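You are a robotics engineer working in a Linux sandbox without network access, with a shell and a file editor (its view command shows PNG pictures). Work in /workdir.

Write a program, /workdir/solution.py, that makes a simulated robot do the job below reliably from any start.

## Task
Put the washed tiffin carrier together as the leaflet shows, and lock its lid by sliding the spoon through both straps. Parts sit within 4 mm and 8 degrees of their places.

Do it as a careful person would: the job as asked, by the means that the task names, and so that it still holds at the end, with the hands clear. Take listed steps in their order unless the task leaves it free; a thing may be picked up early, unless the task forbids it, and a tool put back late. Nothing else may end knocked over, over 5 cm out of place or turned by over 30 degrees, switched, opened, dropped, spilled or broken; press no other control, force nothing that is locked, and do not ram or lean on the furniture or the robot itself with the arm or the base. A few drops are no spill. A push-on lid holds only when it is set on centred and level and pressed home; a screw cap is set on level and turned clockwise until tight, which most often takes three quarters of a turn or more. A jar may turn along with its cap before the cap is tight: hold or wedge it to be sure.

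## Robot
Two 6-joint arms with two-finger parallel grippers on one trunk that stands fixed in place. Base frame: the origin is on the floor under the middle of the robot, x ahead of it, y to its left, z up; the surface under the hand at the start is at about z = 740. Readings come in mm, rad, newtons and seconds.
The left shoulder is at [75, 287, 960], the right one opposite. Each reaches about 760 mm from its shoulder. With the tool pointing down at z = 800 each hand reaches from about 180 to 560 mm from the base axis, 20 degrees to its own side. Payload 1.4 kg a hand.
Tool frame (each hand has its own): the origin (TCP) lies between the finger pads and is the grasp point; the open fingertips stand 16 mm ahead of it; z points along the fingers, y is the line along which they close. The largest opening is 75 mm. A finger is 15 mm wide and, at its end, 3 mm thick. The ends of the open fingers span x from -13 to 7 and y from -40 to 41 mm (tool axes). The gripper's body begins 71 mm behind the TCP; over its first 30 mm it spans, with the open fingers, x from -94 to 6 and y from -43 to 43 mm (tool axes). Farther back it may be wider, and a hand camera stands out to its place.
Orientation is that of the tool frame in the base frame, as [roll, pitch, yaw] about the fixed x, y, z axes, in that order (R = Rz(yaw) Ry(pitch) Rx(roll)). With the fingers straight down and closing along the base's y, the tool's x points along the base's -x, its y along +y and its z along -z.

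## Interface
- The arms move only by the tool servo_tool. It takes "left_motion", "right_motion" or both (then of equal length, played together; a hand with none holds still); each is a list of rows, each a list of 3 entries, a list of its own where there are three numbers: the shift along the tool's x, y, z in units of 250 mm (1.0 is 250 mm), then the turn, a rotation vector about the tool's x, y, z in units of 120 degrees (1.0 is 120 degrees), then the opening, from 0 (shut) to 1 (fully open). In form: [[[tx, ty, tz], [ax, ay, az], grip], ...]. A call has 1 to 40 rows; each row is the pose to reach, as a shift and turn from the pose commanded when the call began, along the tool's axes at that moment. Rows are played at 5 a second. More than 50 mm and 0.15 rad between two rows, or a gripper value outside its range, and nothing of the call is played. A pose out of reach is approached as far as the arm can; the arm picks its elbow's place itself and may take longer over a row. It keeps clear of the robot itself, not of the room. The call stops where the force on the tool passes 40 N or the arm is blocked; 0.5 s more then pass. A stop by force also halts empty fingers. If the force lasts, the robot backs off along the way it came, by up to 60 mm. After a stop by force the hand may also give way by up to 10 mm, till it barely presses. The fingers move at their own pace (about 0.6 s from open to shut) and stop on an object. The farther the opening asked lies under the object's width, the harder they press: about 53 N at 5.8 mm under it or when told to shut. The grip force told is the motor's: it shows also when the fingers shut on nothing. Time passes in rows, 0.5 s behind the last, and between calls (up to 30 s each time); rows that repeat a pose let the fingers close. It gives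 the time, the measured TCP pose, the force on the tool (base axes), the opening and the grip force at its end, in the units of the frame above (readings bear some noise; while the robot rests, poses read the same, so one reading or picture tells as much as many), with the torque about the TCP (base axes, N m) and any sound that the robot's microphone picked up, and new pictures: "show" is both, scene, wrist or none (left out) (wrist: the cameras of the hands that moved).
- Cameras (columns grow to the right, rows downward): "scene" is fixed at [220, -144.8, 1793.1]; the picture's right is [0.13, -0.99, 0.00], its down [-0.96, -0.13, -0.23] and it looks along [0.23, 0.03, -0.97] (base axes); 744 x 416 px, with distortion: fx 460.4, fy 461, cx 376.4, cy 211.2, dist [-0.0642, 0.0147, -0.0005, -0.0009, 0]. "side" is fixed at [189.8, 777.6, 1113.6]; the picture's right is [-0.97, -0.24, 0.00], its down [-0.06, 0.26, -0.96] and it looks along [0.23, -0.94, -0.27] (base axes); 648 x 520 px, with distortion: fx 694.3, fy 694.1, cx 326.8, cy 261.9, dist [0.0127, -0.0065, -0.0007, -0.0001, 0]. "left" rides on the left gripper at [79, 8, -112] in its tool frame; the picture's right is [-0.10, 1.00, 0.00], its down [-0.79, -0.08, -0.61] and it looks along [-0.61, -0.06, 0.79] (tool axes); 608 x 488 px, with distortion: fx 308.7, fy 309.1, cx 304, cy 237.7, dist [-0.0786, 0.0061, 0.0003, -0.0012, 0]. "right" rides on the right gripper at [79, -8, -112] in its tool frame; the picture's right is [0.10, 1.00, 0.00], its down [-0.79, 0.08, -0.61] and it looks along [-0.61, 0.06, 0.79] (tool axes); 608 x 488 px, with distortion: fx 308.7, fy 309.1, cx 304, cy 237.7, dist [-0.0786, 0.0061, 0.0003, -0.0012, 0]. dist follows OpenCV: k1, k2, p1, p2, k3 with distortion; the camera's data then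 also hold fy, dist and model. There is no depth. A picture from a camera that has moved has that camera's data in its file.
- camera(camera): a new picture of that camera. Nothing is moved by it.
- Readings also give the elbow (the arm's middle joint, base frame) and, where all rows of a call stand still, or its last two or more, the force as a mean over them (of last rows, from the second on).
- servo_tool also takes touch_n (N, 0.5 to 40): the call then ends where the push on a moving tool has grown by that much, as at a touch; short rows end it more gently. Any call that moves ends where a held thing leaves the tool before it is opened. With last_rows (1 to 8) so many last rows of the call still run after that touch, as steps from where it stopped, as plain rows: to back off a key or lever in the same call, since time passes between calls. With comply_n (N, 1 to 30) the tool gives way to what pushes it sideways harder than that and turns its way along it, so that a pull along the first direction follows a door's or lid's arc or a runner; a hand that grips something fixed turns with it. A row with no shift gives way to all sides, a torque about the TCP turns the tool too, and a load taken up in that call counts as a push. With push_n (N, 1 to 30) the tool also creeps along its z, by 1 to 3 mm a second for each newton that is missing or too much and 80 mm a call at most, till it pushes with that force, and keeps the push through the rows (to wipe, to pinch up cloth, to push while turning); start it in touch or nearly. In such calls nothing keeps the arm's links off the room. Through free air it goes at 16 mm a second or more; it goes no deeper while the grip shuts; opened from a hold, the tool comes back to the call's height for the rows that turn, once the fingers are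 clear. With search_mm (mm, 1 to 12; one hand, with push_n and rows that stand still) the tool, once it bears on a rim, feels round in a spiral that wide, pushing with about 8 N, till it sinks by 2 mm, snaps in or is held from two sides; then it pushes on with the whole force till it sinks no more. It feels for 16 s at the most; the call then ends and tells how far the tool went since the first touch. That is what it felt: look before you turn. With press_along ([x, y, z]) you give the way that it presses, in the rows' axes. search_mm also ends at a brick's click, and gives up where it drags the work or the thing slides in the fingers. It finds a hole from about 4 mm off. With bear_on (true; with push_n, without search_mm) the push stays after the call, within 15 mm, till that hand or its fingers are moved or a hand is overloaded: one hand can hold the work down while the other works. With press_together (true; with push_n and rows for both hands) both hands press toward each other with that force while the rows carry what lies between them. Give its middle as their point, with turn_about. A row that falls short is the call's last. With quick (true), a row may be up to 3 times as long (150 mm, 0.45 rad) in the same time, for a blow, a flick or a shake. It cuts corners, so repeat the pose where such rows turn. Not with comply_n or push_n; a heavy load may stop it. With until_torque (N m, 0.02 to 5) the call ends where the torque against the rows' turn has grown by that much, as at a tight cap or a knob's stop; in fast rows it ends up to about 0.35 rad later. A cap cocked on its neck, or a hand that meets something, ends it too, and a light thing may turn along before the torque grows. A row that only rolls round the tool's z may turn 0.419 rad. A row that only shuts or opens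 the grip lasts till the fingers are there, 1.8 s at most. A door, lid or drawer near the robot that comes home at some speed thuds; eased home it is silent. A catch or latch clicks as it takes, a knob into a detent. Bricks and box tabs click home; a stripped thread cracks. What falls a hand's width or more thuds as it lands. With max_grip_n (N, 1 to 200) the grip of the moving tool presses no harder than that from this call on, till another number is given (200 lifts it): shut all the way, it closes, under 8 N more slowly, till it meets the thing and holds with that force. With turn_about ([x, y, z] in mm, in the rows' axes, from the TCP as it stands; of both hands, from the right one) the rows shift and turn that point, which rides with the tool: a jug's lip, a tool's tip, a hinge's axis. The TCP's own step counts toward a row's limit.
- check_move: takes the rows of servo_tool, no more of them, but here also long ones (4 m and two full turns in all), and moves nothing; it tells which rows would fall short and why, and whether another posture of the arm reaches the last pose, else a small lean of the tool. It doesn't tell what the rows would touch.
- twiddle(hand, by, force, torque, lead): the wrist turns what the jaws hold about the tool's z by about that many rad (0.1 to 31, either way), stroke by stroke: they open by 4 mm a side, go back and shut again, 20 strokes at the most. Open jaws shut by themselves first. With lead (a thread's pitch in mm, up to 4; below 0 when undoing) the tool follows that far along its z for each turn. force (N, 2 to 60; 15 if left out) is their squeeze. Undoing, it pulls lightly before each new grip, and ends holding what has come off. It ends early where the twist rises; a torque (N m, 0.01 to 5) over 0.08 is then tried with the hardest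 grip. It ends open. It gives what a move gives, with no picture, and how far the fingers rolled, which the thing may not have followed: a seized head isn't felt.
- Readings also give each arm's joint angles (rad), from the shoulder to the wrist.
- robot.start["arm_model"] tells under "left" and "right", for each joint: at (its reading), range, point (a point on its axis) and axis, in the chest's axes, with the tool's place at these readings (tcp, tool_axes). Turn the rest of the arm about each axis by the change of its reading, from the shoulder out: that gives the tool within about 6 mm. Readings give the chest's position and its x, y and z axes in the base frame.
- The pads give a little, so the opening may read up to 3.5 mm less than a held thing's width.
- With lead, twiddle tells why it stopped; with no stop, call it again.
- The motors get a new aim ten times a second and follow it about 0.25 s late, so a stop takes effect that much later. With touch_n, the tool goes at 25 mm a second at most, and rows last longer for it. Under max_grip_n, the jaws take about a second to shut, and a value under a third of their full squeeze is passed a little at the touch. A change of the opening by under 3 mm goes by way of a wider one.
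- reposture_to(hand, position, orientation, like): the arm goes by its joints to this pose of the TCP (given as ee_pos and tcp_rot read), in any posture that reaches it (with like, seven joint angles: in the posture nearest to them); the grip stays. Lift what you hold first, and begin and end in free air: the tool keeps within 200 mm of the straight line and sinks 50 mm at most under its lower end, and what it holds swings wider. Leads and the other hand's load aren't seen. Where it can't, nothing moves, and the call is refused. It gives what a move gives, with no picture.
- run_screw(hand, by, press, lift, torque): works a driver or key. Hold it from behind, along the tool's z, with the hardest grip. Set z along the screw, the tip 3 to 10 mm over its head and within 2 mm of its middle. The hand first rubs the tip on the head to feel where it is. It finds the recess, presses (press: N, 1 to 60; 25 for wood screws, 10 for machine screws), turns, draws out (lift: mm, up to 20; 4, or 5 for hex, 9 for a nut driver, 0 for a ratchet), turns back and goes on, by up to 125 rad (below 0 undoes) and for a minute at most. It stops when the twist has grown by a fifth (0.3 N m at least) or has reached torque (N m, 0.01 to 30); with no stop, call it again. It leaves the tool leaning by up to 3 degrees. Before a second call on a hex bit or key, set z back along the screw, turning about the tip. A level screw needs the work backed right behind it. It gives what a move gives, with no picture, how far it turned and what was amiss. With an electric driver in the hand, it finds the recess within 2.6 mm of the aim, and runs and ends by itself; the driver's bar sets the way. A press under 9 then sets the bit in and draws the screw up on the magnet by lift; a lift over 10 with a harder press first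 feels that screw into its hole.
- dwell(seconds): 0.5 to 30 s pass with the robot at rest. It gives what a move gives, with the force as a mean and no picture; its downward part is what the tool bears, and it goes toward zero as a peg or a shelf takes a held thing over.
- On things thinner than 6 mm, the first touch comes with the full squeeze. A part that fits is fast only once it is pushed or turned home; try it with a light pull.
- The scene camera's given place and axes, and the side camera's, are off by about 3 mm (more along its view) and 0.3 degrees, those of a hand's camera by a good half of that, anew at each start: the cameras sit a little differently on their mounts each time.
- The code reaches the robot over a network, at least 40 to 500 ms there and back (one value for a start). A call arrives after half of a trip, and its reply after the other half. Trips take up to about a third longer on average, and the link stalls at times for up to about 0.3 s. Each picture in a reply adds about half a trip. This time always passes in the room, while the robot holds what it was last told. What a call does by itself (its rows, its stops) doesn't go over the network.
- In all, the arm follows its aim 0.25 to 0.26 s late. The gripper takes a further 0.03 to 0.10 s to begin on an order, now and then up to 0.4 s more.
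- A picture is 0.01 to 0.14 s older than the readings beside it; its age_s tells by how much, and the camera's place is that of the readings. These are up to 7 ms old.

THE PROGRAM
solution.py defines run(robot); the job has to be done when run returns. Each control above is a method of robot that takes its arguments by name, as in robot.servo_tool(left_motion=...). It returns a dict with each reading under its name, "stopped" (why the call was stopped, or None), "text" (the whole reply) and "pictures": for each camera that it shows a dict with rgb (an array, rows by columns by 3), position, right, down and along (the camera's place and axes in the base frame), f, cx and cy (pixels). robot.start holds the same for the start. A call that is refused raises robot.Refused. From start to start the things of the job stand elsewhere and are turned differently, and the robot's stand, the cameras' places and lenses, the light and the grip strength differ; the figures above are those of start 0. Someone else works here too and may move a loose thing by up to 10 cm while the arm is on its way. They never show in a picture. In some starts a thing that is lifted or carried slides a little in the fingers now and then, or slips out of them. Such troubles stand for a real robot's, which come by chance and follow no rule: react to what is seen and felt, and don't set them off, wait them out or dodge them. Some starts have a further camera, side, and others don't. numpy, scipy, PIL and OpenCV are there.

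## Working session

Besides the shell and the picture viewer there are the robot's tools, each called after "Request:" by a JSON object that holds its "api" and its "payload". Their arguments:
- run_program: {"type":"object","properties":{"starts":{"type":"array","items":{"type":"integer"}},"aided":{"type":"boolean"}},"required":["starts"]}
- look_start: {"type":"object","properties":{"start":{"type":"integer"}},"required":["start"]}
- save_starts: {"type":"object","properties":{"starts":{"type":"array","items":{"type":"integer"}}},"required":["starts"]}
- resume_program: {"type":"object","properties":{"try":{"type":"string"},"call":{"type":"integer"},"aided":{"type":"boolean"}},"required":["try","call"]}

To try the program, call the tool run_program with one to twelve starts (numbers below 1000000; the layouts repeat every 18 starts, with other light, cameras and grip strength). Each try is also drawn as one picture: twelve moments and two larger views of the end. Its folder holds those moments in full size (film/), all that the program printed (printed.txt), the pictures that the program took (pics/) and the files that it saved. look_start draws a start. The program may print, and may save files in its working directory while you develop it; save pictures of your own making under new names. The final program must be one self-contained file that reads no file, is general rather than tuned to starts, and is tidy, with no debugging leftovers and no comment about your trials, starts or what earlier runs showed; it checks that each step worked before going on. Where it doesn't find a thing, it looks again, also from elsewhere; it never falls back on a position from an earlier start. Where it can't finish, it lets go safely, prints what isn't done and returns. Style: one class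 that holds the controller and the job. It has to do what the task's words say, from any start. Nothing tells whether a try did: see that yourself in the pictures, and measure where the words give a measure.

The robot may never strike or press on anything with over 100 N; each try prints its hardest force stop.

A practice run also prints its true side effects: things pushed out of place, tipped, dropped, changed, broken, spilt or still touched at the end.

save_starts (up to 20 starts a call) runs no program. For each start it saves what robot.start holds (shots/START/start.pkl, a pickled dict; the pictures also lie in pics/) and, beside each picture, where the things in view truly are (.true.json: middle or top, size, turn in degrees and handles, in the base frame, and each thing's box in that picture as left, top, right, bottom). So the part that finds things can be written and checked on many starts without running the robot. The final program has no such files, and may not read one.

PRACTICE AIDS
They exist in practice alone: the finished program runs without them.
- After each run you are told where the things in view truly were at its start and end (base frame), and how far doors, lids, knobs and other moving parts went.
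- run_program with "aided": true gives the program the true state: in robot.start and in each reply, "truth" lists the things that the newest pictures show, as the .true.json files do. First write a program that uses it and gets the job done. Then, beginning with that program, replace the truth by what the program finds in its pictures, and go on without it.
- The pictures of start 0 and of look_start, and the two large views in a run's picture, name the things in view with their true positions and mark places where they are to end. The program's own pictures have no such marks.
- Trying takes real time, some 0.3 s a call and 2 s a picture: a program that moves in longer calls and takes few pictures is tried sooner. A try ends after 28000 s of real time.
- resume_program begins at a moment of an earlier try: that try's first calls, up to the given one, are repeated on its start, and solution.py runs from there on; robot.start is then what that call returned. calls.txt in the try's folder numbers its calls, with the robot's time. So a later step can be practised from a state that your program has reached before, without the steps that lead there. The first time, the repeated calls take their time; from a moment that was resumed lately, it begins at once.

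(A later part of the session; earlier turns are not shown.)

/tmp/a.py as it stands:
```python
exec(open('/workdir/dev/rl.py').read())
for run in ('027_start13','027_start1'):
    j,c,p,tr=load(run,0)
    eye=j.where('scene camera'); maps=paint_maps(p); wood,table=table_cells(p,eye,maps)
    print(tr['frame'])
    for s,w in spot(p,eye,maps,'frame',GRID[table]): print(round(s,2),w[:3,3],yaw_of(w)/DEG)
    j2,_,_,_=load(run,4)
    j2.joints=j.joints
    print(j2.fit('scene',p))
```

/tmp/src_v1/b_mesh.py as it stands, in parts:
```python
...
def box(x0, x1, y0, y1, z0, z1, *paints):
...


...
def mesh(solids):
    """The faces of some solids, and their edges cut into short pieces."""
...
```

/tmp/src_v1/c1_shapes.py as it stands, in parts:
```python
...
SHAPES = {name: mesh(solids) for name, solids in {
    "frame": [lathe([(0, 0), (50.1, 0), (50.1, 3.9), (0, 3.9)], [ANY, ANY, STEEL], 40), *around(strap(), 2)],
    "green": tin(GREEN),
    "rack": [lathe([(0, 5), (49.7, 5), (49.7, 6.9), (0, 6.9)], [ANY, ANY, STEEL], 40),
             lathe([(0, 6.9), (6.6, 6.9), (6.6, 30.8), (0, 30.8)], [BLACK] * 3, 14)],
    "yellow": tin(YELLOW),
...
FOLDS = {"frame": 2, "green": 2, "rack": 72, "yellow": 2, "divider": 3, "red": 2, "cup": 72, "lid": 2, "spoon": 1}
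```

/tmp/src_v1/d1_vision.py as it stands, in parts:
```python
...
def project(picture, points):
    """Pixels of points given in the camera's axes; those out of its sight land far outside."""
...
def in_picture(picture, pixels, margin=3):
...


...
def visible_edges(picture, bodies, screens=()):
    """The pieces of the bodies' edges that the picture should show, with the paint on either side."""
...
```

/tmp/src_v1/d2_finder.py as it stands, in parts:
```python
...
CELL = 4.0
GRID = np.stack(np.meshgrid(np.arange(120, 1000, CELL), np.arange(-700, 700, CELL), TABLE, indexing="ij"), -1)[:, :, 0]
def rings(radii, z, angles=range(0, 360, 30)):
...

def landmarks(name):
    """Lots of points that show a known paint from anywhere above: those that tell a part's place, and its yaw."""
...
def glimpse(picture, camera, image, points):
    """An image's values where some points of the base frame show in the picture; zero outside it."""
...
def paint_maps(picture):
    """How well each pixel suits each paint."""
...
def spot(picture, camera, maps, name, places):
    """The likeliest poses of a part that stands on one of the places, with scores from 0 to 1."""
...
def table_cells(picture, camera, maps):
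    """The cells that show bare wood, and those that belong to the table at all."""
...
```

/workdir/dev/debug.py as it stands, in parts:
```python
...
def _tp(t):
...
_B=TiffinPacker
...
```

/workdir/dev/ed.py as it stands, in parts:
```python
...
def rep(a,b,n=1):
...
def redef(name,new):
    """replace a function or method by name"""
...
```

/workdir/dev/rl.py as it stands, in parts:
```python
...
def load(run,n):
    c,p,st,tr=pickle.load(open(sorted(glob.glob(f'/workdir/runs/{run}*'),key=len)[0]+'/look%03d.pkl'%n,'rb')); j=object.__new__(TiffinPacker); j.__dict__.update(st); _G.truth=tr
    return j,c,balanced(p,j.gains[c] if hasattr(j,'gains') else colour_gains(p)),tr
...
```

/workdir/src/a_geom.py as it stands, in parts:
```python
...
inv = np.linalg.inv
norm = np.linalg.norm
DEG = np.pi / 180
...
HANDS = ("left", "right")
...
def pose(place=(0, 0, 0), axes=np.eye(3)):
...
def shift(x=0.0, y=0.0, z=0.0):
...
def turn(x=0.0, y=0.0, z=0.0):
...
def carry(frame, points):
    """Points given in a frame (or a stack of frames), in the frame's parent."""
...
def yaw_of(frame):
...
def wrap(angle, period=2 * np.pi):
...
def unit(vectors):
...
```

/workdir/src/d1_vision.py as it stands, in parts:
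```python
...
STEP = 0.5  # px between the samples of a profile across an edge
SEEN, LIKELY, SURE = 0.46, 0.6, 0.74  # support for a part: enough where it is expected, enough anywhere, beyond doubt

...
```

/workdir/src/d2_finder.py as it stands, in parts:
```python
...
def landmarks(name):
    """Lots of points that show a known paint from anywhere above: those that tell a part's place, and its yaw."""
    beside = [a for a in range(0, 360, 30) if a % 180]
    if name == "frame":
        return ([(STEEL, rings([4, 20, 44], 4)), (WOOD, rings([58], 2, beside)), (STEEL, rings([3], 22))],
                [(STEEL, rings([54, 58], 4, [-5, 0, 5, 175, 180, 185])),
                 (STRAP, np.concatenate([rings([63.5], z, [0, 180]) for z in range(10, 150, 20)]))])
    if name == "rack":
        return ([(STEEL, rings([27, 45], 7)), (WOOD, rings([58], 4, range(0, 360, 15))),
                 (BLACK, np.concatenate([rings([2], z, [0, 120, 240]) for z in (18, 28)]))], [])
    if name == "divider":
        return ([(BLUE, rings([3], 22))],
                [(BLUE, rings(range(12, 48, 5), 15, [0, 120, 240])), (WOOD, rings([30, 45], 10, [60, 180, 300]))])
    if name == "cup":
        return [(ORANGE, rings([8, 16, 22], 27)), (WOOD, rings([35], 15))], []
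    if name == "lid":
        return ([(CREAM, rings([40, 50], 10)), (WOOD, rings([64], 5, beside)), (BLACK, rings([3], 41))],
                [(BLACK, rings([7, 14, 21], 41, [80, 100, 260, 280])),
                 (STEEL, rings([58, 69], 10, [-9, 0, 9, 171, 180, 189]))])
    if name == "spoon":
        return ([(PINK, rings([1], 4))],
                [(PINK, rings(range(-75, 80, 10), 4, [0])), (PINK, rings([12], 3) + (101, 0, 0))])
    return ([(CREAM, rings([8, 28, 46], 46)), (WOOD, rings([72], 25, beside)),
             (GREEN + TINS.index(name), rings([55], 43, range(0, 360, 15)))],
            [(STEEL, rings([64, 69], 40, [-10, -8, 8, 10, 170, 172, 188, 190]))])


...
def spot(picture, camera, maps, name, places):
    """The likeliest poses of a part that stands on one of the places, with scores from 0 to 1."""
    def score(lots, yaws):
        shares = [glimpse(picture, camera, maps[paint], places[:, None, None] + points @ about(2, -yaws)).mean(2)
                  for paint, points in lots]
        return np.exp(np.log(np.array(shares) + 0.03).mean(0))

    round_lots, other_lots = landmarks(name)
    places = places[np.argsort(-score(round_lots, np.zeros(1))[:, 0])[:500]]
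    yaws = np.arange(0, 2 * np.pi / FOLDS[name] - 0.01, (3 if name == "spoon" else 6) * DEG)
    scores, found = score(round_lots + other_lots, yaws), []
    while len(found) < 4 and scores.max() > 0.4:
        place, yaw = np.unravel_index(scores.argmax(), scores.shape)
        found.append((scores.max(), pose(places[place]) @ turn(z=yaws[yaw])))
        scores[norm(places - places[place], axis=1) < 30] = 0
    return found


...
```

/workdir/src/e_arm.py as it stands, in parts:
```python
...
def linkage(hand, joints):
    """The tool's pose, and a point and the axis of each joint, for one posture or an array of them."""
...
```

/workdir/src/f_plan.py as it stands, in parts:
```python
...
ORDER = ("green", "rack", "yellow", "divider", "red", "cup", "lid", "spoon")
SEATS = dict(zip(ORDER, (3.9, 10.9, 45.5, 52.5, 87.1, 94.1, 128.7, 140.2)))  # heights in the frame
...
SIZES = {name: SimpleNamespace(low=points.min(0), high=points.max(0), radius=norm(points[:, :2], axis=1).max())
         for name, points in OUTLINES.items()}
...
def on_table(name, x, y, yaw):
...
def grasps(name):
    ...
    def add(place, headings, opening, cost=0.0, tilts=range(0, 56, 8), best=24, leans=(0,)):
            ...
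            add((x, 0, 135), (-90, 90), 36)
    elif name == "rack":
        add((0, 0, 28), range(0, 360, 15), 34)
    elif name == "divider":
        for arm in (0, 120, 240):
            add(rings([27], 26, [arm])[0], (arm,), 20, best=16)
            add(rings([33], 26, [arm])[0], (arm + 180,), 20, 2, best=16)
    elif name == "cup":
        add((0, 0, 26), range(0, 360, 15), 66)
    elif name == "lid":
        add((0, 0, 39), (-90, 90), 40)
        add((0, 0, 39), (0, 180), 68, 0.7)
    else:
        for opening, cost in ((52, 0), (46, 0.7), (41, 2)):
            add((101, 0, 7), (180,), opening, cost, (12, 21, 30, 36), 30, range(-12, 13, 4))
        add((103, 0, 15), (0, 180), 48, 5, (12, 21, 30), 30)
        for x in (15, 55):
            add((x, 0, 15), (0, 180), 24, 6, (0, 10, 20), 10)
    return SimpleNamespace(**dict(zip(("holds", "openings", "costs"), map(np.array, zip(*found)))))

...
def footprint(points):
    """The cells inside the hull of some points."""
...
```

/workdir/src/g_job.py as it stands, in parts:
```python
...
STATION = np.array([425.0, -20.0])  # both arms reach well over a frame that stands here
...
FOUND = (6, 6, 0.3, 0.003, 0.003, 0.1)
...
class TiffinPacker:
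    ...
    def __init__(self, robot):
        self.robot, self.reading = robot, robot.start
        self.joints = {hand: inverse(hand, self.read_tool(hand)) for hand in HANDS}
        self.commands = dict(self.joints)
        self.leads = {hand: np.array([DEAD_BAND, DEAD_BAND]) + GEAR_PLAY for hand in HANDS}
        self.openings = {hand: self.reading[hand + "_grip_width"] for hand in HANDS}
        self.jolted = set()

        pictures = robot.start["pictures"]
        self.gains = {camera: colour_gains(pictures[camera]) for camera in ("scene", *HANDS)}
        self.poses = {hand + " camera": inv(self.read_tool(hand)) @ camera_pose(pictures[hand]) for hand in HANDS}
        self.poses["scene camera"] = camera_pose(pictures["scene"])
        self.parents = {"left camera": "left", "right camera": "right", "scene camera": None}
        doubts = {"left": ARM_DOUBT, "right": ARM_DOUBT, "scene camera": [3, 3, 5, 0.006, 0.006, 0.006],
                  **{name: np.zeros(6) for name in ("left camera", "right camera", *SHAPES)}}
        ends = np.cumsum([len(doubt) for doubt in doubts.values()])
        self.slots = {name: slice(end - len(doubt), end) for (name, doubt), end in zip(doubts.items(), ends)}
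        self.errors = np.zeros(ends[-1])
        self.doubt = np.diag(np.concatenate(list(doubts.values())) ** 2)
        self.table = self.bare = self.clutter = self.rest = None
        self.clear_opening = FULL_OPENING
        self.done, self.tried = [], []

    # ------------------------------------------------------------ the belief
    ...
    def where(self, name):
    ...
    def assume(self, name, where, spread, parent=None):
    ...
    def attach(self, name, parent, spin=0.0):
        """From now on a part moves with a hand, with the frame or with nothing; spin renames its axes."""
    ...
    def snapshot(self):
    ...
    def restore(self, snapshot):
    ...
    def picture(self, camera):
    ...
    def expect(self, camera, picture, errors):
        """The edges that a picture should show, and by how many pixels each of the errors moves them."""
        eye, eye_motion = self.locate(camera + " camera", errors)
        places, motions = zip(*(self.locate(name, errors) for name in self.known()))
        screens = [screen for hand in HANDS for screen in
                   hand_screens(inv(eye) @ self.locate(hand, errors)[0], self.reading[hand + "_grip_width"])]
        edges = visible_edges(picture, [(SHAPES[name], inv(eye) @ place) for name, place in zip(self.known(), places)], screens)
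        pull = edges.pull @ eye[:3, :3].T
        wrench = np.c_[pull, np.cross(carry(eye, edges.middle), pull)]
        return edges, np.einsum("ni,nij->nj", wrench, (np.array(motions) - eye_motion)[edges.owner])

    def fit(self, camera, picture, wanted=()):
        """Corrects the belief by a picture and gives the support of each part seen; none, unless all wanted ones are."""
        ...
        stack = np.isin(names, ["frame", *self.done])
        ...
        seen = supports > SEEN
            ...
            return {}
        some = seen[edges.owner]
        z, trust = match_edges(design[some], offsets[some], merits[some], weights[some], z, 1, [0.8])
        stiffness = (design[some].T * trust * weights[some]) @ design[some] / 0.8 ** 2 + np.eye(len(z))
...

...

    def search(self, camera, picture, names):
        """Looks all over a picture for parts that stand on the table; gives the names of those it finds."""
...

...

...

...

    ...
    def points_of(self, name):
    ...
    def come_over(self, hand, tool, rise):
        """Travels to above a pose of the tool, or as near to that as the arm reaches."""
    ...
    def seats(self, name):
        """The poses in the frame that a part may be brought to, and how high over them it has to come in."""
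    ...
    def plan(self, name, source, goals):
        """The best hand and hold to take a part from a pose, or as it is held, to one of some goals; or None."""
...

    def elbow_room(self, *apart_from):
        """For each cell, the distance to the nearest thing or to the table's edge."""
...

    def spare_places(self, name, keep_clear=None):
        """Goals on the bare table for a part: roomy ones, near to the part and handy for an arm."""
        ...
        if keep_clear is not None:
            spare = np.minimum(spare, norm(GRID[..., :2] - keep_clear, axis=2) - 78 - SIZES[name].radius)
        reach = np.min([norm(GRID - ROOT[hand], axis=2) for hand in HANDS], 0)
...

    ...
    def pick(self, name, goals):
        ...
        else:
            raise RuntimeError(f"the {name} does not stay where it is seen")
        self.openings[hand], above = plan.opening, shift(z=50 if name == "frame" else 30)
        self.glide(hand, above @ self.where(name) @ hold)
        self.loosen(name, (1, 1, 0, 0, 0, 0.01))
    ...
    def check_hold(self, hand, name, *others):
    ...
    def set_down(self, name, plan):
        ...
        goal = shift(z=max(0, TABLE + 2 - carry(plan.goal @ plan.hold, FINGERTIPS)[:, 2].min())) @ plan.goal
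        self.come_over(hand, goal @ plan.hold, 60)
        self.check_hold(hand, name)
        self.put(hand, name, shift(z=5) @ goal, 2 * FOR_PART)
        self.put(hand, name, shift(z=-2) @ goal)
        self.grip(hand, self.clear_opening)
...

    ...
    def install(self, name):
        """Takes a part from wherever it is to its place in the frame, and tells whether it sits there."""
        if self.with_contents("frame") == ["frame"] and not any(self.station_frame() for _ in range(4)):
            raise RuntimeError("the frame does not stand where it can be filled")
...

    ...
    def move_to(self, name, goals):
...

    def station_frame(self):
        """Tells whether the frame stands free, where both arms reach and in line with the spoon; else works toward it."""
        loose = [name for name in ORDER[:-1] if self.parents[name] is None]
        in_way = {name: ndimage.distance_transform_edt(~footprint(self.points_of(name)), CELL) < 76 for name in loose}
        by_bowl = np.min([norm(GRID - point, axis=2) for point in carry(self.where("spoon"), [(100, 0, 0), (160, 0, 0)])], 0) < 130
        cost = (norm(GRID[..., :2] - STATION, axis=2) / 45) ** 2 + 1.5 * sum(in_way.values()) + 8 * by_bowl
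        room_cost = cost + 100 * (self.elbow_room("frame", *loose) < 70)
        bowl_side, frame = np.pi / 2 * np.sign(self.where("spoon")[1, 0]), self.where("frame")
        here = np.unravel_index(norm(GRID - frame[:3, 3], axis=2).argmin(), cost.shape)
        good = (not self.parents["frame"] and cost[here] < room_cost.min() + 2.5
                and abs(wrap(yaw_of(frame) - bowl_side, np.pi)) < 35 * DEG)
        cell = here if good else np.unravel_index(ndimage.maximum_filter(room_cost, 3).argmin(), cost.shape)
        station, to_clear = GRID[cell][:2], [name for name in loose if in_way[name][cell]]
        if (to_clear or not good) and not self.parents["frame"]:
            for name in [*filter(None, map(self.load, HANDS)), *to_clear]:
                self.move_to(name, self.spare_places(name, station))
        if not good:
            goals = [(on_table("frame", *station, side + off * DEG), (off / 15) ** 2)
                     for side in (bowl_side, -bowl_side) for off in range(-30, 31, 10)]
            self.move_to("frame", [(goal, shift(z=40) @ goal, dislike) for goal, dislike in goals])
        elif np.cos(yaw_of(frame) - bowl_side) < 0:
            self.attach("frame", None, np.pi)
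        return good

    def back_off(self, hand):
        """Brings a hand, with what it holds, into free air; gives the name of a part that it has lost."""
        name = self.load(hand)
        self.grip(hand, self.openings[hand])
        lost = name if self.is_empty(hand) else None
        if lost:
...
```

```bash
cd /workdir && cat > /tmp/e.py <<'E'
exec(open('/workdir/dev/ed.py').read())
rep("(STEEL, rings([3], 22))]","(STEEL, rings([3, 16], 22))]")
E
python3 /tmp/e.py; python3 /tmp/a.py | grep -v "^{'frame"; cat dev/ft.py; time python3 dev/ft.py "range(58)" 2>&1 | tail -20
```

```text
{'name': 'tiffin frame', 'centre': [596.0, 137.0, 820.0], 'size': [130.0, 100.0, 161.0], 'yaw': 165.0, 'tilt': 0, 'foot_top_z': [740.0, 901.0]}
0.87 [612. 124. 740.] 0.0
0.74 [ 576. -184.  740.] 36.0
0.71 [ 628. -204.  740.] 102.0
0.71 [620. 156. 740.] 150.0
{'name': 'tiffin frame', 'centre': [596.0, 62.0, 820.0], 'size': [130.0, 100.0, 161.0], 'yaw': -161.0, 'tilt': 0, 'foot_top_z': [740.0, 901.0]}
0.86 [620.  60. 740.] 36.0
0.84 [608.  88. 740.] 6.0
0.76 [ 528. -204.  740.] 0.0
0.76 [ 432. -188.  740.] 162.00000000000003
# finder test on saved starts
exec(open('/workdir/dev/rl.py').read())
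import json,multiprocessing as mp
TF={r[0]:r[3] for r in pickle.load(open('/workdir/dev/truefits.pkl','rb')) if r[1]=='scene' and r[2] is None}
def one(s):
    st=pickle.load(open(f'/workdir/shots/{s}/start.pkl','rb'))
    j=TiffinPacker(SimpleNamespace(start=st)); p=balanced(st['pictures']['scene'],j.gains['scene']); eye=j.where('scene camera')
    j.table=table_cells(p,eye,paint_maps(p))[1]; j.table[20:160,60:280]=True
    al={_TN[t['name']]:t for f in glob.glob(f'/workdir/shots/{s}/pics/*.true.json') for t in json.load(open(f))['things'] if t['name'] in _TN}
    vis=[_TN[t['name']] for t in json.load(open(f'/workdir/shots/{s}/pics/000_scene.true.json'))['things'] if t['name'] in _TN]
    f=j.search('scene',p,list(SHAPES)); sup=j.fit('scene',p) if f else {}; o=[]
    for n in f:
        if n in al:
            D=inv(_tp(al[n]))@j.where(n); e=norm(D[:2,3]); y=wrap(yaw_of(D),2*np.pi/FOLDS[n])/DEG
            if e>22 or abs(y)>6: o.append('WRONG %s %.0f %.0f sup%.2f'%(n,e,y,sup.get(n,0)))
    return '%d miss:%s %s'%(s,','.join(n[:3] for n in vis if n not in f and TF[s].get(n,0)>.72),' '.join(o))
with mp.Pool(2) as P: print('; '.join(x for x in P.map(one,eval(sys.argv[1])) if not x.endswith(': ')))
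0 miss:red ; 1 miss:red WRONG divider 143 41 sup0.00; 2 miss:red ; 6 miss:gre ; 8 miss:gre ; 9 miss:gre ; 12 miss: WRONG spoon 23 -180 sup0.79; 13 miss: WRONG frame 376 -81 sup0.00; 14 miss:gre ; 15 miss:gre,spo ; 16 miss:spo ; 17 miss:red ; 18 miss:yel ; 19 miss:red ; 20 miss:red ; 22 miss:spo WRONG divider 644 -53 sup0.74; 23 miss:div ; 24 miss:red ; 26 miss:spo ; 28 miss:fra,gre ; 33 miss:spo ; 34 miss:red WRONG divider 634 29 sup0.61; 35 miss:gre ; 36 miss:fra,div ; 37 miss:fra,red ; 38 miss:yel ; 39 miss:spo ; 41 miss: WRONG divider 37 -45 sup0.66; 42 miss:gre,cup ; 44 miss: WRONG yellow 148 -16 sup0.61; 45 miss:fra,gre ; 46 miss:gre,spo ; 50 miss:div,lid ; 51 miss:gre,lid ; 54 miss:rac,cup ; 55 miss:fra,red ; 56 miss:red,spo 
real	4m46.402s
user	8m7.322s
sys	0m25.882s
```

```bash
cd /workdir && cat > /tmp/a.py <<'E'
exec(open('/workdir/dev/rl.py').read())
for run in ('027_start13',):
    j,c,p,tr=load(run,0)
    eye=j.where('scene camera'); maps=paint_maps(p); wood,table=table_cells(p,eye,maps)
    a,b=landmarks('frame')
    for pl,yaw in (((596,137,740),165),((600,137,740),165),((612,124,740),0)):
        print([round(float(glimpse(p,eye,maps[k],carry(pose(np.array(pl,float))@turn(z=yaw*DEG),pts)).mean()),2) for k,pts in a+b])
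    i=np.unravel_index(norm(GRID-(596,137,740),axis=2).argmin(),table.shape); print(table[i])
    cv2.imwrite('/workdir/v/b.png',cv2.resize(np.hstack([wood[::-1,::-1],table[::-1,::-1]]).astype(np.uint8)*255,None,fx=2,fy=2))
E
python3 /tmp/a.py
```

```text
[0.92, 0.99, 0.97, 0.5, 0.44]
[0.95, 1.0, 0.99, 0.5, 0.52]
[0.85, 0.79, 0.99, 0.95, 0.66]
True
```

View /workdir/v/b.png

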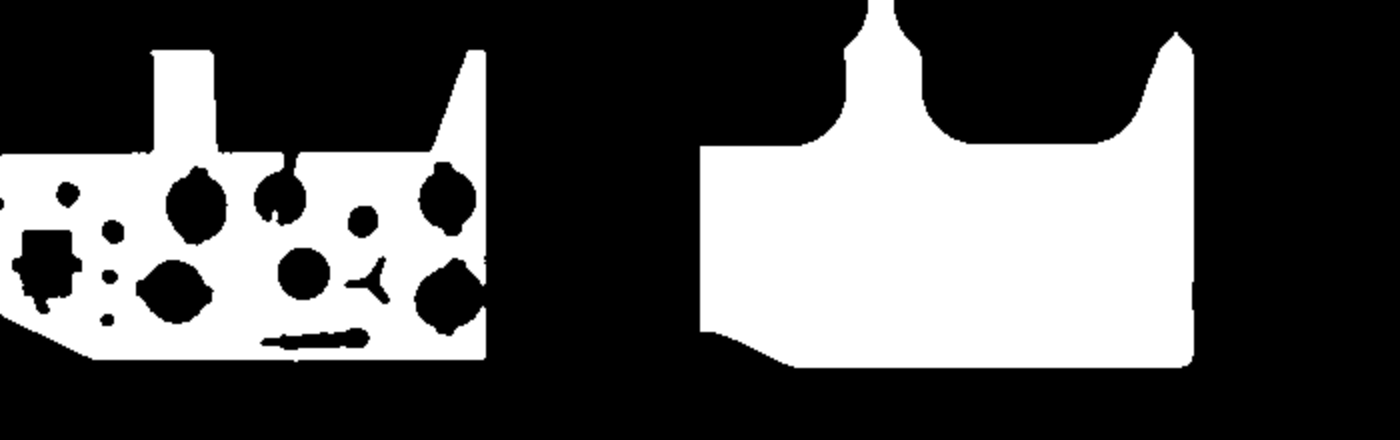

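```bash
cd /workdir && cat > /tmp/t.py <<'E'
exec(open('/workdir/dev/rl.py').read())
out=[]
for d in sorted(glob.glob('/workdir/runs/0[12]*')):
    for n in (0,1,2,3,4,5):
        try: j,c,p,tr=load(d.split('/')[-1],n)
        except Exception as e: continue
        if 'frame' not in tr or j.done or j.parents.get('frame') or not hasattr(j,'gains'): continue
        try: eye=j.where(c+' camera')
        except Exception: continue
        if not in_picture(p,project(p,carry(inv(eye),np.array([*tr['frame']['centre'][:2],740.]))),40): continue
        maps=paint_maps(p)
        table=table_cells(p,eye,maps)[1] if j.table is None else j.table
        g=spot(p,eye,maps,'frame',GRID[table]); T=_tp(tr['frame'])
        e=[(norm((w-T)[:2,3]),abs(wrap(yaw_of(w)-yaw_of(T),np.pi))/DEG,k) for k,(s,w) in enumerate(g)]
        out.append((c=='scene',*min(e or [(99,99,9)])))
out=np.array(out)
for m in (1,0):
    o=out[out[:,0]==m]; print(len(o),'dist',np.sort(o[:,1])[-8:].round(),'yaw',np.sort(o[:,2])[-10:].round(),'rank',np.bincount(o[:,3].astype(int)))
E
python3 /tmp/t.py
cat > /tmp/e.py <<'E'
exec(open('/workdir/dev/ed.py').read())
rep("""        return ([(STEEL, rings([4, 20, 44], 4)), (WOOD, rings([58], 2, beside)), (STEEL, rings([3, 16], 22))],
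                [(STEEL, rings([54, 58], 4, [-5, 0, 5, 175, 180, 185])),
                 (STRAP, np.concatenate([rings([63.5], z, [0, 180]) for z in range(10, 150, 20)]))])""",
"""        return ([(STEEL, rings([45], 4, range(0, 360, 15))), (WOOD, rings([57], 2, beside)), (STEEL, rings([3, 16], 22))],
                [(STEEL, rings([54, 58], 4, [-5, 0, 5])), (WOOD, rings([57], 4, [-30, -18, 18, 30])),
                 (STEEL, rings([45], 4, [-90, 90]))])""")
rep("""np.arange(0, 2 * np.pi / FOLDS[name] - 0.01, (3 if name == "spoon" else 6) * DEG)""",
    """np.arange(0, 360 if other_lots else 1, 3 if name == "spoon" else 6) * DEG""")
E
python3 /tmp/e.py; python3 /tmp/t.py
```

```text
20 dist [ 8.  8.  9. 11. 12. 14. 21. 24.] yaw [ 3.  3.  3.  4.  5.  5.  6.  6. 15. 17.] rank [18  0  1  1]
79 dist [248. 255. 262. 274. 293. 296. 333. 335.] yaw [65. 66. 71. 71. 71. 72. 75. 85. 88. 89.] rank [40  8  8 23]
20 dist [ 5.  5.  6.  6.  6.  7.  8. 13.] yaw [1. 1. 2. 3. 3. 3. 3. 3. 4. 5.] rank [20]
79 dist [155. 156. 156. 156. 167. 170. 173. 180.] yaw [49. 61. 65. 70. 71. 73. 80. 88. 89. 90.] rank [58  7 10  4]
```

```bash
cd /workdir && sed -i "s/g=spot(p,eye,maps,'frame',GRID\[table\]);/pl=GRID[table]\n        for o,t in tr.items():\n            if o!='frame': pl=pl[norm(pl[:,:2]-t['centre'][:2],axis=1)>40+CORES[o]]\n        g=spot(p,eye,maps,'frame',pl);/; s/for n in (0,1,2,3,4,5)/for n in (0,3,4,5,6,7)/" /tmp/t.py && python3 /tmp/t.py
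cat > /tmp/e.py <<'E'
exec(open('/workdir/dev/ed.py').read())
rep("""(STEEL, rings([45], 4, [-90, 90]))])""","""(STRAP, np.array([(62, 0, z) for z in range(10, 150, 20)]))])""")
E
python3 /tmp/e.py; python3 /tmp/t.py
```

```text
21 dist [ 5.  5.  6.  6.  6.  7.  8. 13.] yaw [1. 1. 2. 3. 3. 3. 3. 3. 4. 5.] rank [21]
61 dist [229. 231. 239. 242. 287. 350. 369. 392.] yaw [39. 47. 48. 50. 73. 74. 77. 77. 79. 89.] rank [39 12  4  6]
21 dist [ 4.  5.  6.  6.  7.  7.  8. 13.] yaw [2. 2. 3. 3. 3. 3. 3. 5. 5. 6.] rank [21]
61 dist [302. 316. 334. 341. 355. 357. 358. 381.] yaw [47. 50. 51. 52. 58. 60. 66. 69. 73. 89.] rank [41  9  6  5]
```

```bash
cd /workdir && sed -i "s/^        out.append(\(.*\))$/        out.append(\1)\n        if out[-1][1]>40 and len(ims)<8 and d not in seen: seen.add(d); im=p['rgb'][:,:,::-1].astype(np.uint8).copy(); cv2.circle(im,tuple(project(p,carry(inv(eye),T[:3,3])).astype(int)),6,(0,0,255),2); ims.append(cv2.resize(im,None,fx=.66,fy=.66))/; s/^out=\[\]/out=[]; ims=[]; seen=set()/" /tmp/t.py && echo "mont(ims,4,'/workdir/v/b.png'); print((out[:,1]>40).sum())" >> /tmp/t.py && python3 /tmp/t.py
```

```text
21 dist [ 4.  5.  6.  6.  7.  7.  8. 13.] yaw [2. 2. 3. 3. 3. 3. 3. 5. 5. 6.] rank [21]
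61 dist [302. 316. 334. 341. 355. 357. 358. 381.] yaw [47. 50. 51. 52. 58. 60. 66. 69. 73. 89.] rank [41  9  6  5]
21
```

View /workdir/v/b.png

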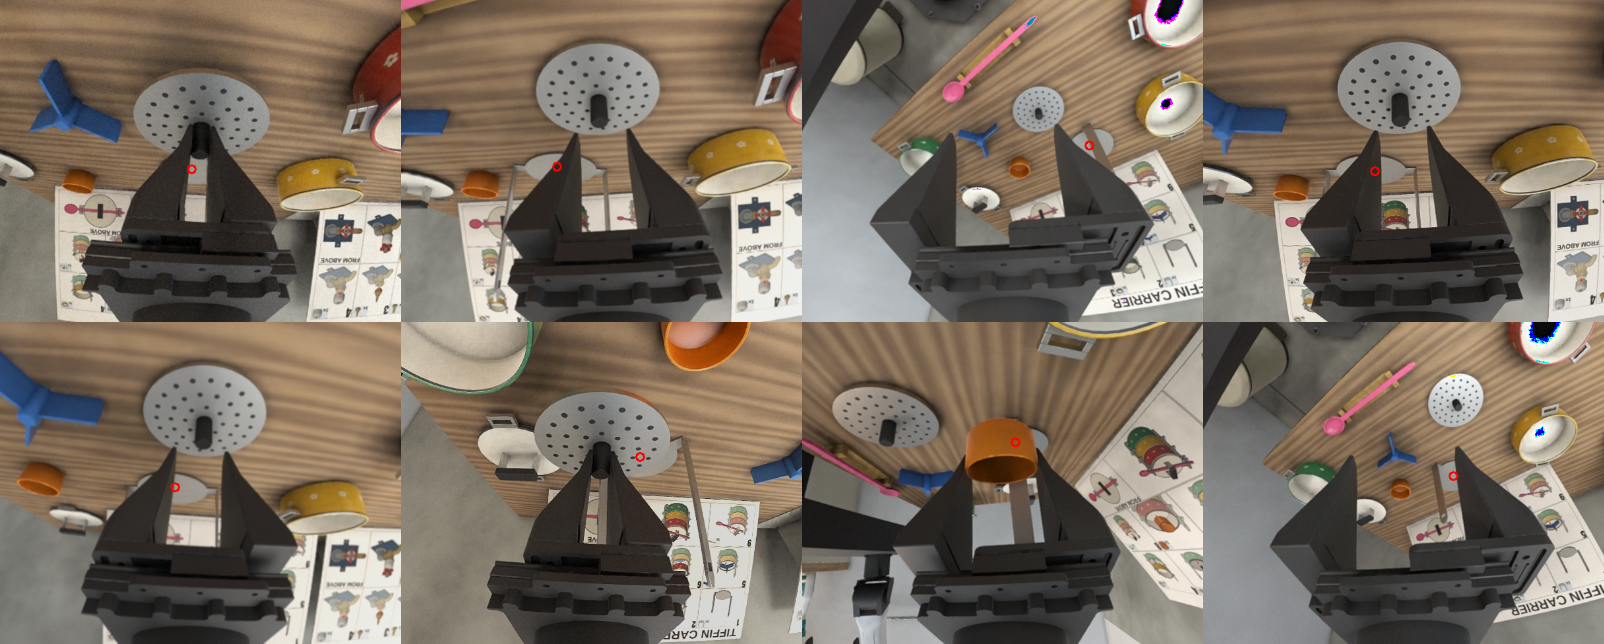

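```bash
cd /workdir && for d in runs/0[12]*; do grep -m1 -B2 -A1 JUMP $d/log.txt 2>/dev/null | grep -v plan | sed 's/^ *//' | cut -c1-110 | tr '\n' '|' | sed "s#^#${d#runs/} #"; echo; done | grep JUMP | awk '{split($1,a,"_"); if(!(a[2] in s)){s[a[2]]=1; print}}'; cat src/c2_hand.py; sed -n 1,68p src/e_arm.py
```

```text
017_start13 > pick divider  c14 t49|JUMP frame [596.0, 137.0, 820.0] 165.0 -> [592.0, 86.0, 820.0] 168.0 0|fit#5 left OK fra?46/11/11 div:66/83/0|
017_start7 > pick green  c26 t68|JUMP frame [426.0, 0.0, 820.0] -90.0 -> [511.0, -14.0, 820.0] -90.0 0|fit#8 right OK gre:121/68/54|
025_start5 settle [0.5 -1.6 -2.2][-0.2 0.1 0.1] x6 [-0.4 0.4 -0.8][0.0 -0.4 -0.2]|put [4.4 0.3 -2.4][0.1 -0.3 -0.3] F [3.5, -3.1, -0.4]|JUMP yellow [450.0, 4.0, 809.0] -87.0 -> [449.0, 12.0, 809.0] -87.0 0|fit#25 right OK spo:49/71/65|
def finger(margin):
    """One finger with its pad on y = 0, grown by a margin."""
    cuts = [plate(x0 - margin, 6 + margin, -margin, y1 + margin, z) for x0, y1, z in
            ((-85, 25, -71), (-41, 19, -40), (-21, 7, -10), (-2, 2.5, 16 + margin))]
    return [block(low, high, BLACK) for low, high in zip(cuts, cuts[1:])]


FINGERS = (mesh(finger(2.5)), mesh([[([(x, -y, z) for x, y, z in corners[::-1]], paint) for corners, paint in solid]
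                                    for solid in finger(2.5)]))
PALM = mesh([box(-96, 9, -58, 58, -130, -64, BLACK)])


def hand_screens(tool, opening):
    return [(PALM, tool), (FINGERS[0], tool @ shift(y=opening / 2)), (FINGERS[1], tool @ shift(y=-opening / 2))]


# ---------------------------------------------------------------- the arms

# Joints of either arm: heading, shoulder, elbow, wrist pitch, wrist swing, roll.
ROOT = {"left": np.array([60.0, 300.0, 960.0]), "right": np.array([60.0, -300.0, 960.0])}
SHOULDER, UPPER_ARM, FOREARM, ELBOW_BEND, WRIST = 20.0, 264.0, 252.2, 0.2402, 74.0
WRIST_TO_TCP = np.array([44.0, 0.0, 166.3])
JOINT_LOW = np.array([-2.5, -1.53, ELBOW_BEND + 0.25, -1.535, -1.535, -2.06])
JOINT_HIGH = np.array([2.5, 2.05, 2.9, 1.535, 1.535, 2.06])
DEAD_BAND = np.array([0.010, 0.022, 0.018, 0.016, 0.015, 0.015])  # by this a moving joint trails its command


def about(axis, angles):
    """Rotation matrices about one axis, for an array of angles."""
    out = np.zeros(np.shape(angles) + (3, 3))
    i, j = (axis + 1) % 3, (axis + 2) % 3
    out[..., axis, axis] = 1
    out[..., i, i] = out[..., j, j] = np.cos(angles)
    out[..., j, i], out[..., i, j] = np.sin(angles), -np.sin(angles)
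    return out


def linkage(hand, joints):
    """The tool's pose, and a point and the axis of each joint, for one posture or an array of them."""
    q = np.moveaxis(np.asarray(joints, float), -1, 0)
    heading = about(2, q[0])
    upper, fore, wrist = (heading @ about(1, a) for a in (q[1], q[1] + q[2] - ELBOW_BEND, q[1] + q[2] + q[3]))
    shoulder = ROOT[hand] + SHOULDER * heading[..., 0]
    elbow = shoulder + UPPER_ARM * upper[..., 2]
    cuff = elbow + FOREARM * fore[..., 2]
    middle = cuff + WRIST * wrist[..., 2]
    tool = np.tile(np.eye(4), q[0].shape + (1, 1))
    tool[..., :3, :3] = wrist @ about(0, q[4]) @ about(2, q[5])
    tool[..., :3, 3] = middle + tool[..., :3, :3] @ WRIST_TO_TCP
    points = np.stack([ROOT[hand] + 0 * middle, shoulder, elbow, cuff, middle, middle], -2)
    axes = np.stack([heading[..., 2], *[heading[..., 1]] * 3, wrist[..., 0], tool[..., :3, 2]], -2)
    return tool, points, axes


def forward(hand, joints):
    return linkage(hand, joints)[0]


def inverse(hand, tool):
    """The joints for one pose of the tool or an array of them; beyond reach the elbow comes out straight."""
    axes = tool[..., :3, :3]
    middle = tool[..., :3, 3] - axes @ WRIST_TO_TCP - ROOT[hand]
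    heading = np.arctan2(middle[..., 1], middle[..., 0])
    local = about(2, -heading) @ axes
    pitch = np.arctan2(local[..., 0, 2], local[..., 2, 2]) % (2 * np.pi)
    swing, roll = -np.arcsin(np.clip(local[..., 1, 2], -1, 1)), np.arctan2(local[..., 1, 0], local[..., 1, 1])
    out = norm(middle[..., :2], axis=-1) - SHOULDER - WRIST * np.sin(pitch)
    up = middle[..., 2] - WRIST * np.cos(pitch)
    bend = np.arccos(np.clip((out ** 2 + up ** 2 - UPPER_ARM ** 2 - FOREARM ** 2) / (2 * UPPER_ARM * FOREARM), -1, 1))
    shoulder = np.arctan2(out, up) - np.arctan2(FOREARM * np.sin(bend), UPPER_ARM + FOREARM * np.cos(bend))
    elbow = bend + ELBOW_BEND
    return np.stack([heading, shoulder, elbow, pitch - shoulder - elbow, swing, roll], -1)


def leeway(joints):
    """How far the nearest joint is from its end; below zero the posture cannot be reached."""
    return np.minimum(joints - JOINT_LOW, JOINT_HIGH - joints).min(-1)


def pointing(heading, tilt=0.0):
    """The fingers down, the camera behind them, then tilted to point along the heading."""
    return turn(z=heading) @ turn(y=np.pi - tilt)
```

```bash
cd /workdir && cat src/b_mesh.py | sed -n 1,30p; cat > /tmp/e.py <<'E'
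exec(open('/workdir/dev/ed.py').read())
rep("""        add((0, 0, 26), range(0, 360, 15), 66)
""","""        add((0, 0, 26), range(0, 360, 15), 66)
        for side, way in itertools.product(range(0, 360, 20), (-1, 1)):
            add(rings([23.6], 25, [side])[0], (side + 90 * way,), 20, 1.5, leans=(7 * way,))
""")
E
python3 /tmp/e.py
cat > /tmp/a.py <<'E'
exec(open('/workdir/dev/rl.py').read())
import multiprocessing as mp
def one(name):
    j,c,p,tr=load('027_start1',4)
    for n in ORDER: del j.poses[n]
    j.clutter=np.array([(x,y,z) for x,z in ((700,760),(720,830),(740,900)) for y in range(-400,400,12)])
    j.assume('frame',on_table('frame',440,-10,-np.pi/2),FOUND)
    for n in ORDER[:ORDER.index(name)]: j.assume(n,shift(z=SEATS[n]),FOUND,'frame')
    s=name+'\n'
    for dx in range(175,-151,-50):
        for dy in range(150,-151,-30):
            if np.hypot(dx,dy)<76+min(SIZES[name].radius,55)*(0.6 if name=='divider' else 1): s+='   .'; continue
            cs=[]
            for yaw in (0,0.8,1.6)[:3 if name in('lid','divider','red') else 1]:
                j.assume(name,on_table(name,440+dx,-10+dy,yaw),FOUND)
                pl=_B.plan(j,name,j.where(name),j.seats(name)); cs.append(pl.cost if pl else 99)
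            s+='%4.0f'%max(cs)
        s+='\n'
    return s
with mp.Pool(2) as P: print(''.join(P.map(one,['rack','divider','red','cup','lid'])))
E
time python3 /tmp/a.py
```

```text
# ---------------------------------------------------------------- shapes of the parts

(WOOD, GREEN, YELLOW, RED, CREAM, STEEL, STRAP, BLACK, BLUE, ORANGE, PINK, ANY) = range(12)


def lathe(profile, paints, sides, stretch=1.0, middle=0.0):
    """Faces of a turned body; the profile of (radius, height) runs from below, round the outside."""
    angle = np.linspace(0, 2 * np.pi, sides + 1)
    ring = np.c_[stretch * np.cos(angle), np.sin(angle), 0 * angle] * (1 + (np.pi / sides) ** 2 / 3)
    rings = [ring * radius + (middle, 0, z) for radius, z in profile]
    return [([low[i], low[i + 1], high[i + 1], high[i]], paint)
            for low, high, paint in zip(rings, rings[1:], paints) for i in range(sides)]


def block(low, high, paint, side_paint=None):
    """Faces of a solid between two anticlockwise quadrilaterals."""
    walls = [([low[i - 1], low[i], high[i], high[i - 1]], side_paint or paint) for i in range(4)]
    return walls + [(low[::-1], paint), (high, paint)]


def plate(x0, x1, y0, y1, z):
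    return [(x0, y0, z), (x1, y0, z), (x1, y1, z), (x0, y1, z)]


def box(x0, x1, y0, y1, z0, z1, *paints):
    return block(plate(x0, x1, y0, y1, z0), plate(x0, x1, y0, y1, z1), *paints)


def around(solids, count):
    return [[(carry(turn(z=2 * np.pi * k / count), corners), paint) for corners, paint in solid]
rack
   0   0   1   1   1   1   1   1   1   1   1
   0   0   0   0   0   .   0   0   0   0   0
   0   0   .   .   .   .   .   .   .   0   0
   0   .   .   .   .   .   .   .   .   .   0
   0   .   .   .   .   .   .   .   .   .   0
   0   0   .   .   .   .   .   .   .   0   0
   0   0   0   0   0   .   0   0   0   0   0
divider
   5   6   7  99  99  99  99  99   9   4   3
   3   3  16  99  99   7  99  11   7   3   3
   3   3   5   .   .   .   .   .   4   2   2
   3  99   .   .   .   .   .   .   .   4   2
   3   6   .   .   .   .   .   .   .   5   3
   3   3   4   .   .   .   .   .   4   3   2
   2   2   2   2   2   2   3   2   2   2   2
red
   3   3   3   2   5   5   2   1   0   0   0
   0   1   1   2   .   .   .   1   0   0   0
   0   1   .   .   .   .   .   .   .   0   0
   1   .   .   .   .   .   .   .   .   .   0
   1   .   .   .   .   .   .   .   .   .   0
   0   0   .   .   .   .   .   .   .   0   0
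   0   0   0   0   .   .   .   0   0   0   0
cup
   2   2   3   4   4   4   3   2   2   2   1
   1   1   1   2   3   4   2   1   1   1   1
   1   1   6   .   .   .   .   .   6   1   1
   1   4   .   .   .   .   .   .   .   4   1
   1   4   .   .   .   .   .   .   .   4   1
   1   1   3   .   .   .   .   .   2   1   1
   1   1   1   1   1   1   1   1   1   1   1
lid
   1   1   6  99  99  99  99  99   5   1   1
   1   1   2   2   .   .   .   2   2   1   1
   0   0   .   .   .   .   .   .   .   1   1
   0   .   .   .   .   .   .   .   .   .   0
   0   .   .   .   .   .   .   .   .   .   0
   0   0   .   .   .   .   .   .   .   0   0
   1   1   1   1   .   .   .   1   1   1   1

real	1m42.352s
user	2m6.726s
sys	0m0.163s
```

```bash
cd /workdir && cat > /tmp/e.py <<'E'
exec(open('/workdir/dev/ed.py').read())
rep('''PALM = mesh([box(-96, 9, -58, 58, -130, -64, BLACK)])
''','''PALM = mesh([box(-96, 9, -58, 58, -130, -64, BLACK)])
CUFF = mesh([box(-110, 115, -70, 70, -230, -90, BLACK)])
LIMB = mesh([box(-70, 70, -60, 60, -60, 330, BLACK)])
''')
rep('''def leeway(joints):''','''def arm_screens(hand, joints):
    """Boxes round the upper arm, the forearm and the wrist, and their poses."""
    tool, points, axes = linkage(hand, joints)
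    alongs = unit(np.diff(points[1:4], axis=0))
    return [(CUFF, tool), *((LIMB, pose(point, np.c_[np.cross(axes[1], along), axes[1], along]))
                            for point, along in zip(points[1:], alongs))]


def leeway(joints):''')
rep('''        edges = visible_edges(picture, [(SHAPES''','''        if camera == "scene":
            screens += [(shape, inv(eye) @ where) for hand in HANDS for shape, where in arm_screens(hand, self.joints[hand])]
        edges = visible_edges(picture, [(SHAPES''')
rep('''        some = seen[edges.owner]
''','''        gone = {name for name, rows in zip(names, own) if rows.sum() >= 20 and trust[rows].mean() < GONE}
        self.gone = (self.gone | gone) - set(itertools.compress(names, seen))
        some = seen[edges.owner]
''')
rep('''SEEN, LIKELY, SURE = 0.46, 0.6, 0.74  # support for a part: enough where it is expected, enough anywhere, beyond doubt''',
'''# Support for a part: too little for it to be there, enough where it is expected, enough anywhere, beyond doubt.
GONE, SEEN, LIKELY, SURE = 0.33, 0.46, 0.6, 0.74''')
rep('''        self.done, self.tried = [], []
''','''        self.done, self.tried, self.alarms, self.gone = [], [], [], set()
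''')
rep('''    def search(self, camera, picture, names):''','''    def check_table(self):
        """Makes sure that no standing part has left its place, as far as the cameras see past the arms."""
        self.fit("scene", self.picture("scene"))
        for name in sorted(self.gone):
            if not self.parents[name] and self.alarms.count(name) < 2:
                self.alarms.append(name)
                raise RuntimeError(f"the {name} is not where it was")

    def search(self, camera, picture, names):''')
rep('''            raise RuntimeError(f"the {name} does not stay where it is seen")
''','''            raise RuntimeError(f"the {name} does not stay where it is seen")
        self.check_table()
''')
rep('''        self.come_over(hand, goal @ plan.hold, 60)
        self.check_hold(hand, name)
''','''        self.come_over(hand, goal @ plan.hold, 60)
        self.check_hold(hand, name)
        self.check_table()
''')
rep('''    def elbow_room(self, *apart_from):''','''    def effort(self, name):
        """How hard it is to take up a standing part."""
        where = self.where(name)
        plan = self.plan(name, where, [(where, shift(z=40) @ where, 0)])
        return plan.cost if plan else 200

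    def hemmed_in(self, stand, efforts):
        """The parts that would take far more effort once the frame has a stand and is filled as far as their turn."""
        before, names = self.snapshot(), []
        self.assume("frame", stand, FOUND)
        for name in efforts:
            if self.effort(name) > efforts[name] + 15:
                names.append(name)
            self.assume(name, shift(z=SEATS[name]), FOUND, "frame")
        self.restore(before)
        return names

    def elbow_room(self, *apart_from):''')
redef('station_frame','''
    def station_frame(self):
        """Tells whether the frame stands free, where both arms reach and in line with the spoon; else works toward it."""
        efforts = {name: self.effort(name) for name in ORDER[:-1] if self.parents[name] is None}
        in_way = {name: ndimage.distance_transform_edt(~footprint(self.points_of(name)), CELL) < 76 for name in efforts}
        frame, spoon = self.where("frame"), self.where("spoon")
        by_bowl = np.min([norm(GRID - carry(spoon, (x, 0, 0)), axis=2) for x in (100, 160)], 0) < 130
        cost = ((norm(GRID[..., :2] - STATION, axis=2) / 45) ** 2 + 8 * by_bowl
                + sum(in_way[name] * (1.3 + effort / 10) for name, effort in efforts.items()))
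        room_cost = cost + 100 * (self.elbow_room("frame", *efforts) < 70)
        bowl_side = np.pi / 2 * np.sign(spoon[1, 0])
        here = np.unravel_index(norm(GRID - frame[:3, 3], axis=2).argmin(), cost.shape)
        good = (not self.parents["frame"] and cost[here] < room_cost.min() + 2.5
                and abs(wrap(yaw_of(frame) - bowl_side, np.pi)) < 35 * DEG)
        cell = here if good else np.unravel_index(ndimage.maximum_filter(room_cost, 3).argmin(), cost.shape)
        station = GRID[cell][:2]
        if not self.parents["frame"]:
            hemmed = self.hemmed_in(on_table("frame", *station, yaw_of(frame) if good else bowl_side), efforts)
            to_clear = [name for name in efforts if in_way[name][cell] or name in hemmed]
            for name in [*filter(None, map(self.load, HANDS)), *to_clear] if to_clear or not good else []:
                self.move_to(name, self.spare_places(name, station))
        if not good:
            goals = [(on_table("frame", *station, side + off * DEG), (off / 15) ** 2)
                     for side in (bowl_side, -bowl_side) for off in range(-30, 31, 10)]
            self.move_to("frame", [(goal, shift(z=40) @ goal, dislike) for goal, dislike in goals])
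        elif np.cos(yaw_of(frame) - bowl_side) < 0:
            self.attach("frame", None, np.pi)
        return good
''')
rep("""axis=2) - 78 - SIZES[name].radius)""","""axis=2) - 78 - max(SIZES[name].radius, 50))""")
E
python3 /tmp/e.py
sed -i "s/j.__dict__.update(st); _G.truth=tr/j.gone=set(); j.alarms=[]; j.__dict__.update(st); _G.truth=tr/" dev/rl.py
cat > /tmp/a.py <<'E'
exec(open('/workdir/dev/rl.py').read())
import multiprocessing as mp
def one(run):
    j,c,p,tr=load(run,5); out=[]
    if j.bare is None: return ''
    j.rest=getattr(j,'rest',None)
    j.move_to=lambda n,g: out.append((n,g[0][0][:2,3].round().tolist()))
    t=_tm.process_time()
    try: r=_B.station_frame(j)
    except Exception as e: r=repr(e)
    return '%s %s %s %.1fs\n'%(run,r,out,_tm.process_time()-t)
runs={}
for d in sorted(glob.glob('/workdir/runs/0[12]*')):
    if os.path.exists(d+'/look030.pkl') and 'survey' in open(d+'/log.txt').read(200): runs[d.split('_')[1]]=d.split('/')[-1]
with mp.Pool(2) as P: print(''.join(P.map(one,list(runs.values()))))
E
python3 /tmp/a.py; for d in runs/027* runs/019*; do grep "cup.*rel" $d/log.txt | tail -2 | sed 's/.*rel/rel/; s/frame \[[^]]*\]//' | tr '\n' '|'; echo; done
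```

```text
014_start0 AttributeError("'TiffinPacker' object has no attribute 'tried'") [] 0.1s
027_start1 False [('divider', [336.0, 220.0]), ('frame', [448.0, 4.0])] 1.1s
027_start2 False [('divider', [468.0, 404.0]), ('frame', [468.0, -4.0])] 0.7s
014_start4 AttributeError("'TiffinPacker' object has no attribute 'tried'") [] 0.0s
019_start5 True [] 0.6s
019_start10 False [('frame', [500.0, -24.0])] 0.3s
017_start11 AttributeError("'TiffinPacker' object has no attribute 'tried'") [] 0.0s
017_start12 AttributeError("'TiffinPacker' object has no attribute 'tried'") [] 0.1s
027_start13 False [('divider', [384.0, 192.0]), ('cup', [324.0, -108.0]), ('frame', [456.0, -40.0])] 1.2s
017_start6 AttributeError("'TiffinPacker' object has no attribute 'tried'") [] 0.0s
017_start7 AttributeError("'TiffinPacker' object has no attribute 'tried'") [] 0.0s
017_start8 AttributeError("'TiffinPacker' object has no attribute 'tried'") [] 0.0s
017_start9 AttributeError("'TiffinPacker' object has no attribute 'tried'") [] 0.0s
027_start14 False [('rack', [472.0, 108.0]), ('frame', [424.0, -20.0])] 0.6s
027_start15 False [('rack', [308.0, 64.0]), ('frame', [424.0, -24.0])] 1.7s
027_start16 False [('rack', [408.0, 292.0]), ('frame', [424.0, -20.0])] 0.7s
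027_start17 False [('rack', [468.0, 232.0]), ('frame', [424.0, -20.0])] 0.6s
027_start23 True [] 0.4s
027_start3 False [('rack', [468.0, 252.0]), ('frame', [424.0, -20.0])] 0.5s


rel [2.9 1.0 84.9][-1.0 -0.1 0.3]  TRUE [2.0 1.0 85.2] yaw 2 tilt 2|rel [1.6 0.7 0.0][0.2 -0.3 -0.7]  TRUE [1.0 0.0 1.2] yaw 2 tilt 0|
rel [3.1 1.4 0.4][0.4 -0.3 0.3]  TRUE [3.0 -0.0 1.2] yaw 1 tilt 0|rel [2.5 0.7 1.3][0.2 -0.1 -0.5]  TRUE [3.0 -0.0 1.2] yaw 1 tilt 0|
rel [0.9 -1.7 85.9][-0.4 -0.9 -0.1]  TRUE [1.0 -2.0 86.2] yaw -0 tilt 1|rel [0.5 -1.0 0.0][0.2 -0.2 -0.5]  TRUE [1.0 -1.0 1.2] yaw -0 tilt 0|
rel [-2.1 -1.4 0.4][0.4 -0.4 -0.0]  TRUE [-2.0 -2.0 1.2] yaw -2 tilt 0|rel [-2.5 -1.8 0.9][0.4 -0.4 -0.0]  TRUE [-2.0 -2.0 1.2] yaw -2 tilt 0|
rel [-2.0 -0.9 85.1][1.2 0.0 0.1]  TRUE [-2.0 -1.0 85.2] yaw -1 tilt 2|rel [1.8 1.0 0.1][0.2 -0.4 0.2]  TRUE [2.0 1.0 1.2] yaw -1 tilt 0|
rel [2.8 2.3 0.5][0.4 -0.3 0.0]  TRUE [4.0 -0.2 1.2] yaw -1 tilt 0|rel [2.0 1.6 1.2][0.3 -0.2 0.3]  TRUE [4.0 -0.2 1.2] yaw -1 tilt 0|
rel [1.9 -2.4 87.4][-0.1 0.1 -0.0]  TRUE [3.0 -3.0 87.2] yaw 0 tilt 0|rel [-0.6 2.5 -0.2][0.1 -0.5 0.1]  TRUE [-2.0 2.0 1.2] yaw 1 tilt 0|
rel [0.4 1.8 84.0][-0.1 -0.1 0.3]  TRUE [1.0 2.0 84.2] yaw -2 tilt 1|rel [0.5 0.8 0.1][0.2 -0.2 0.6]  TRUE [1.0 -0.0 1.2] yaw 2 tilt 0|
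rel [-1.2 0.2 86.4][-1.0 -1.5 -0.4]  TRUE [0.0 1.0 87.2] yaw -2 tilt 1|rel [1.1 2.5 0.2][0.3 0.2 0.9]  TRUE [3.0 3.0 1.2] yaw 1 tilt 0|
rel [3.2 1.7 0.2][0.5 -0.7 -0.3]  TRUE [3.0 1.0 1.2] yaw -2 tilt 0|rel [2.9 1.4 0.7][0.5 -0.5 -0.4]  TRUE [3.0 1.0 1.2] yaw -2 tilt 0|
```

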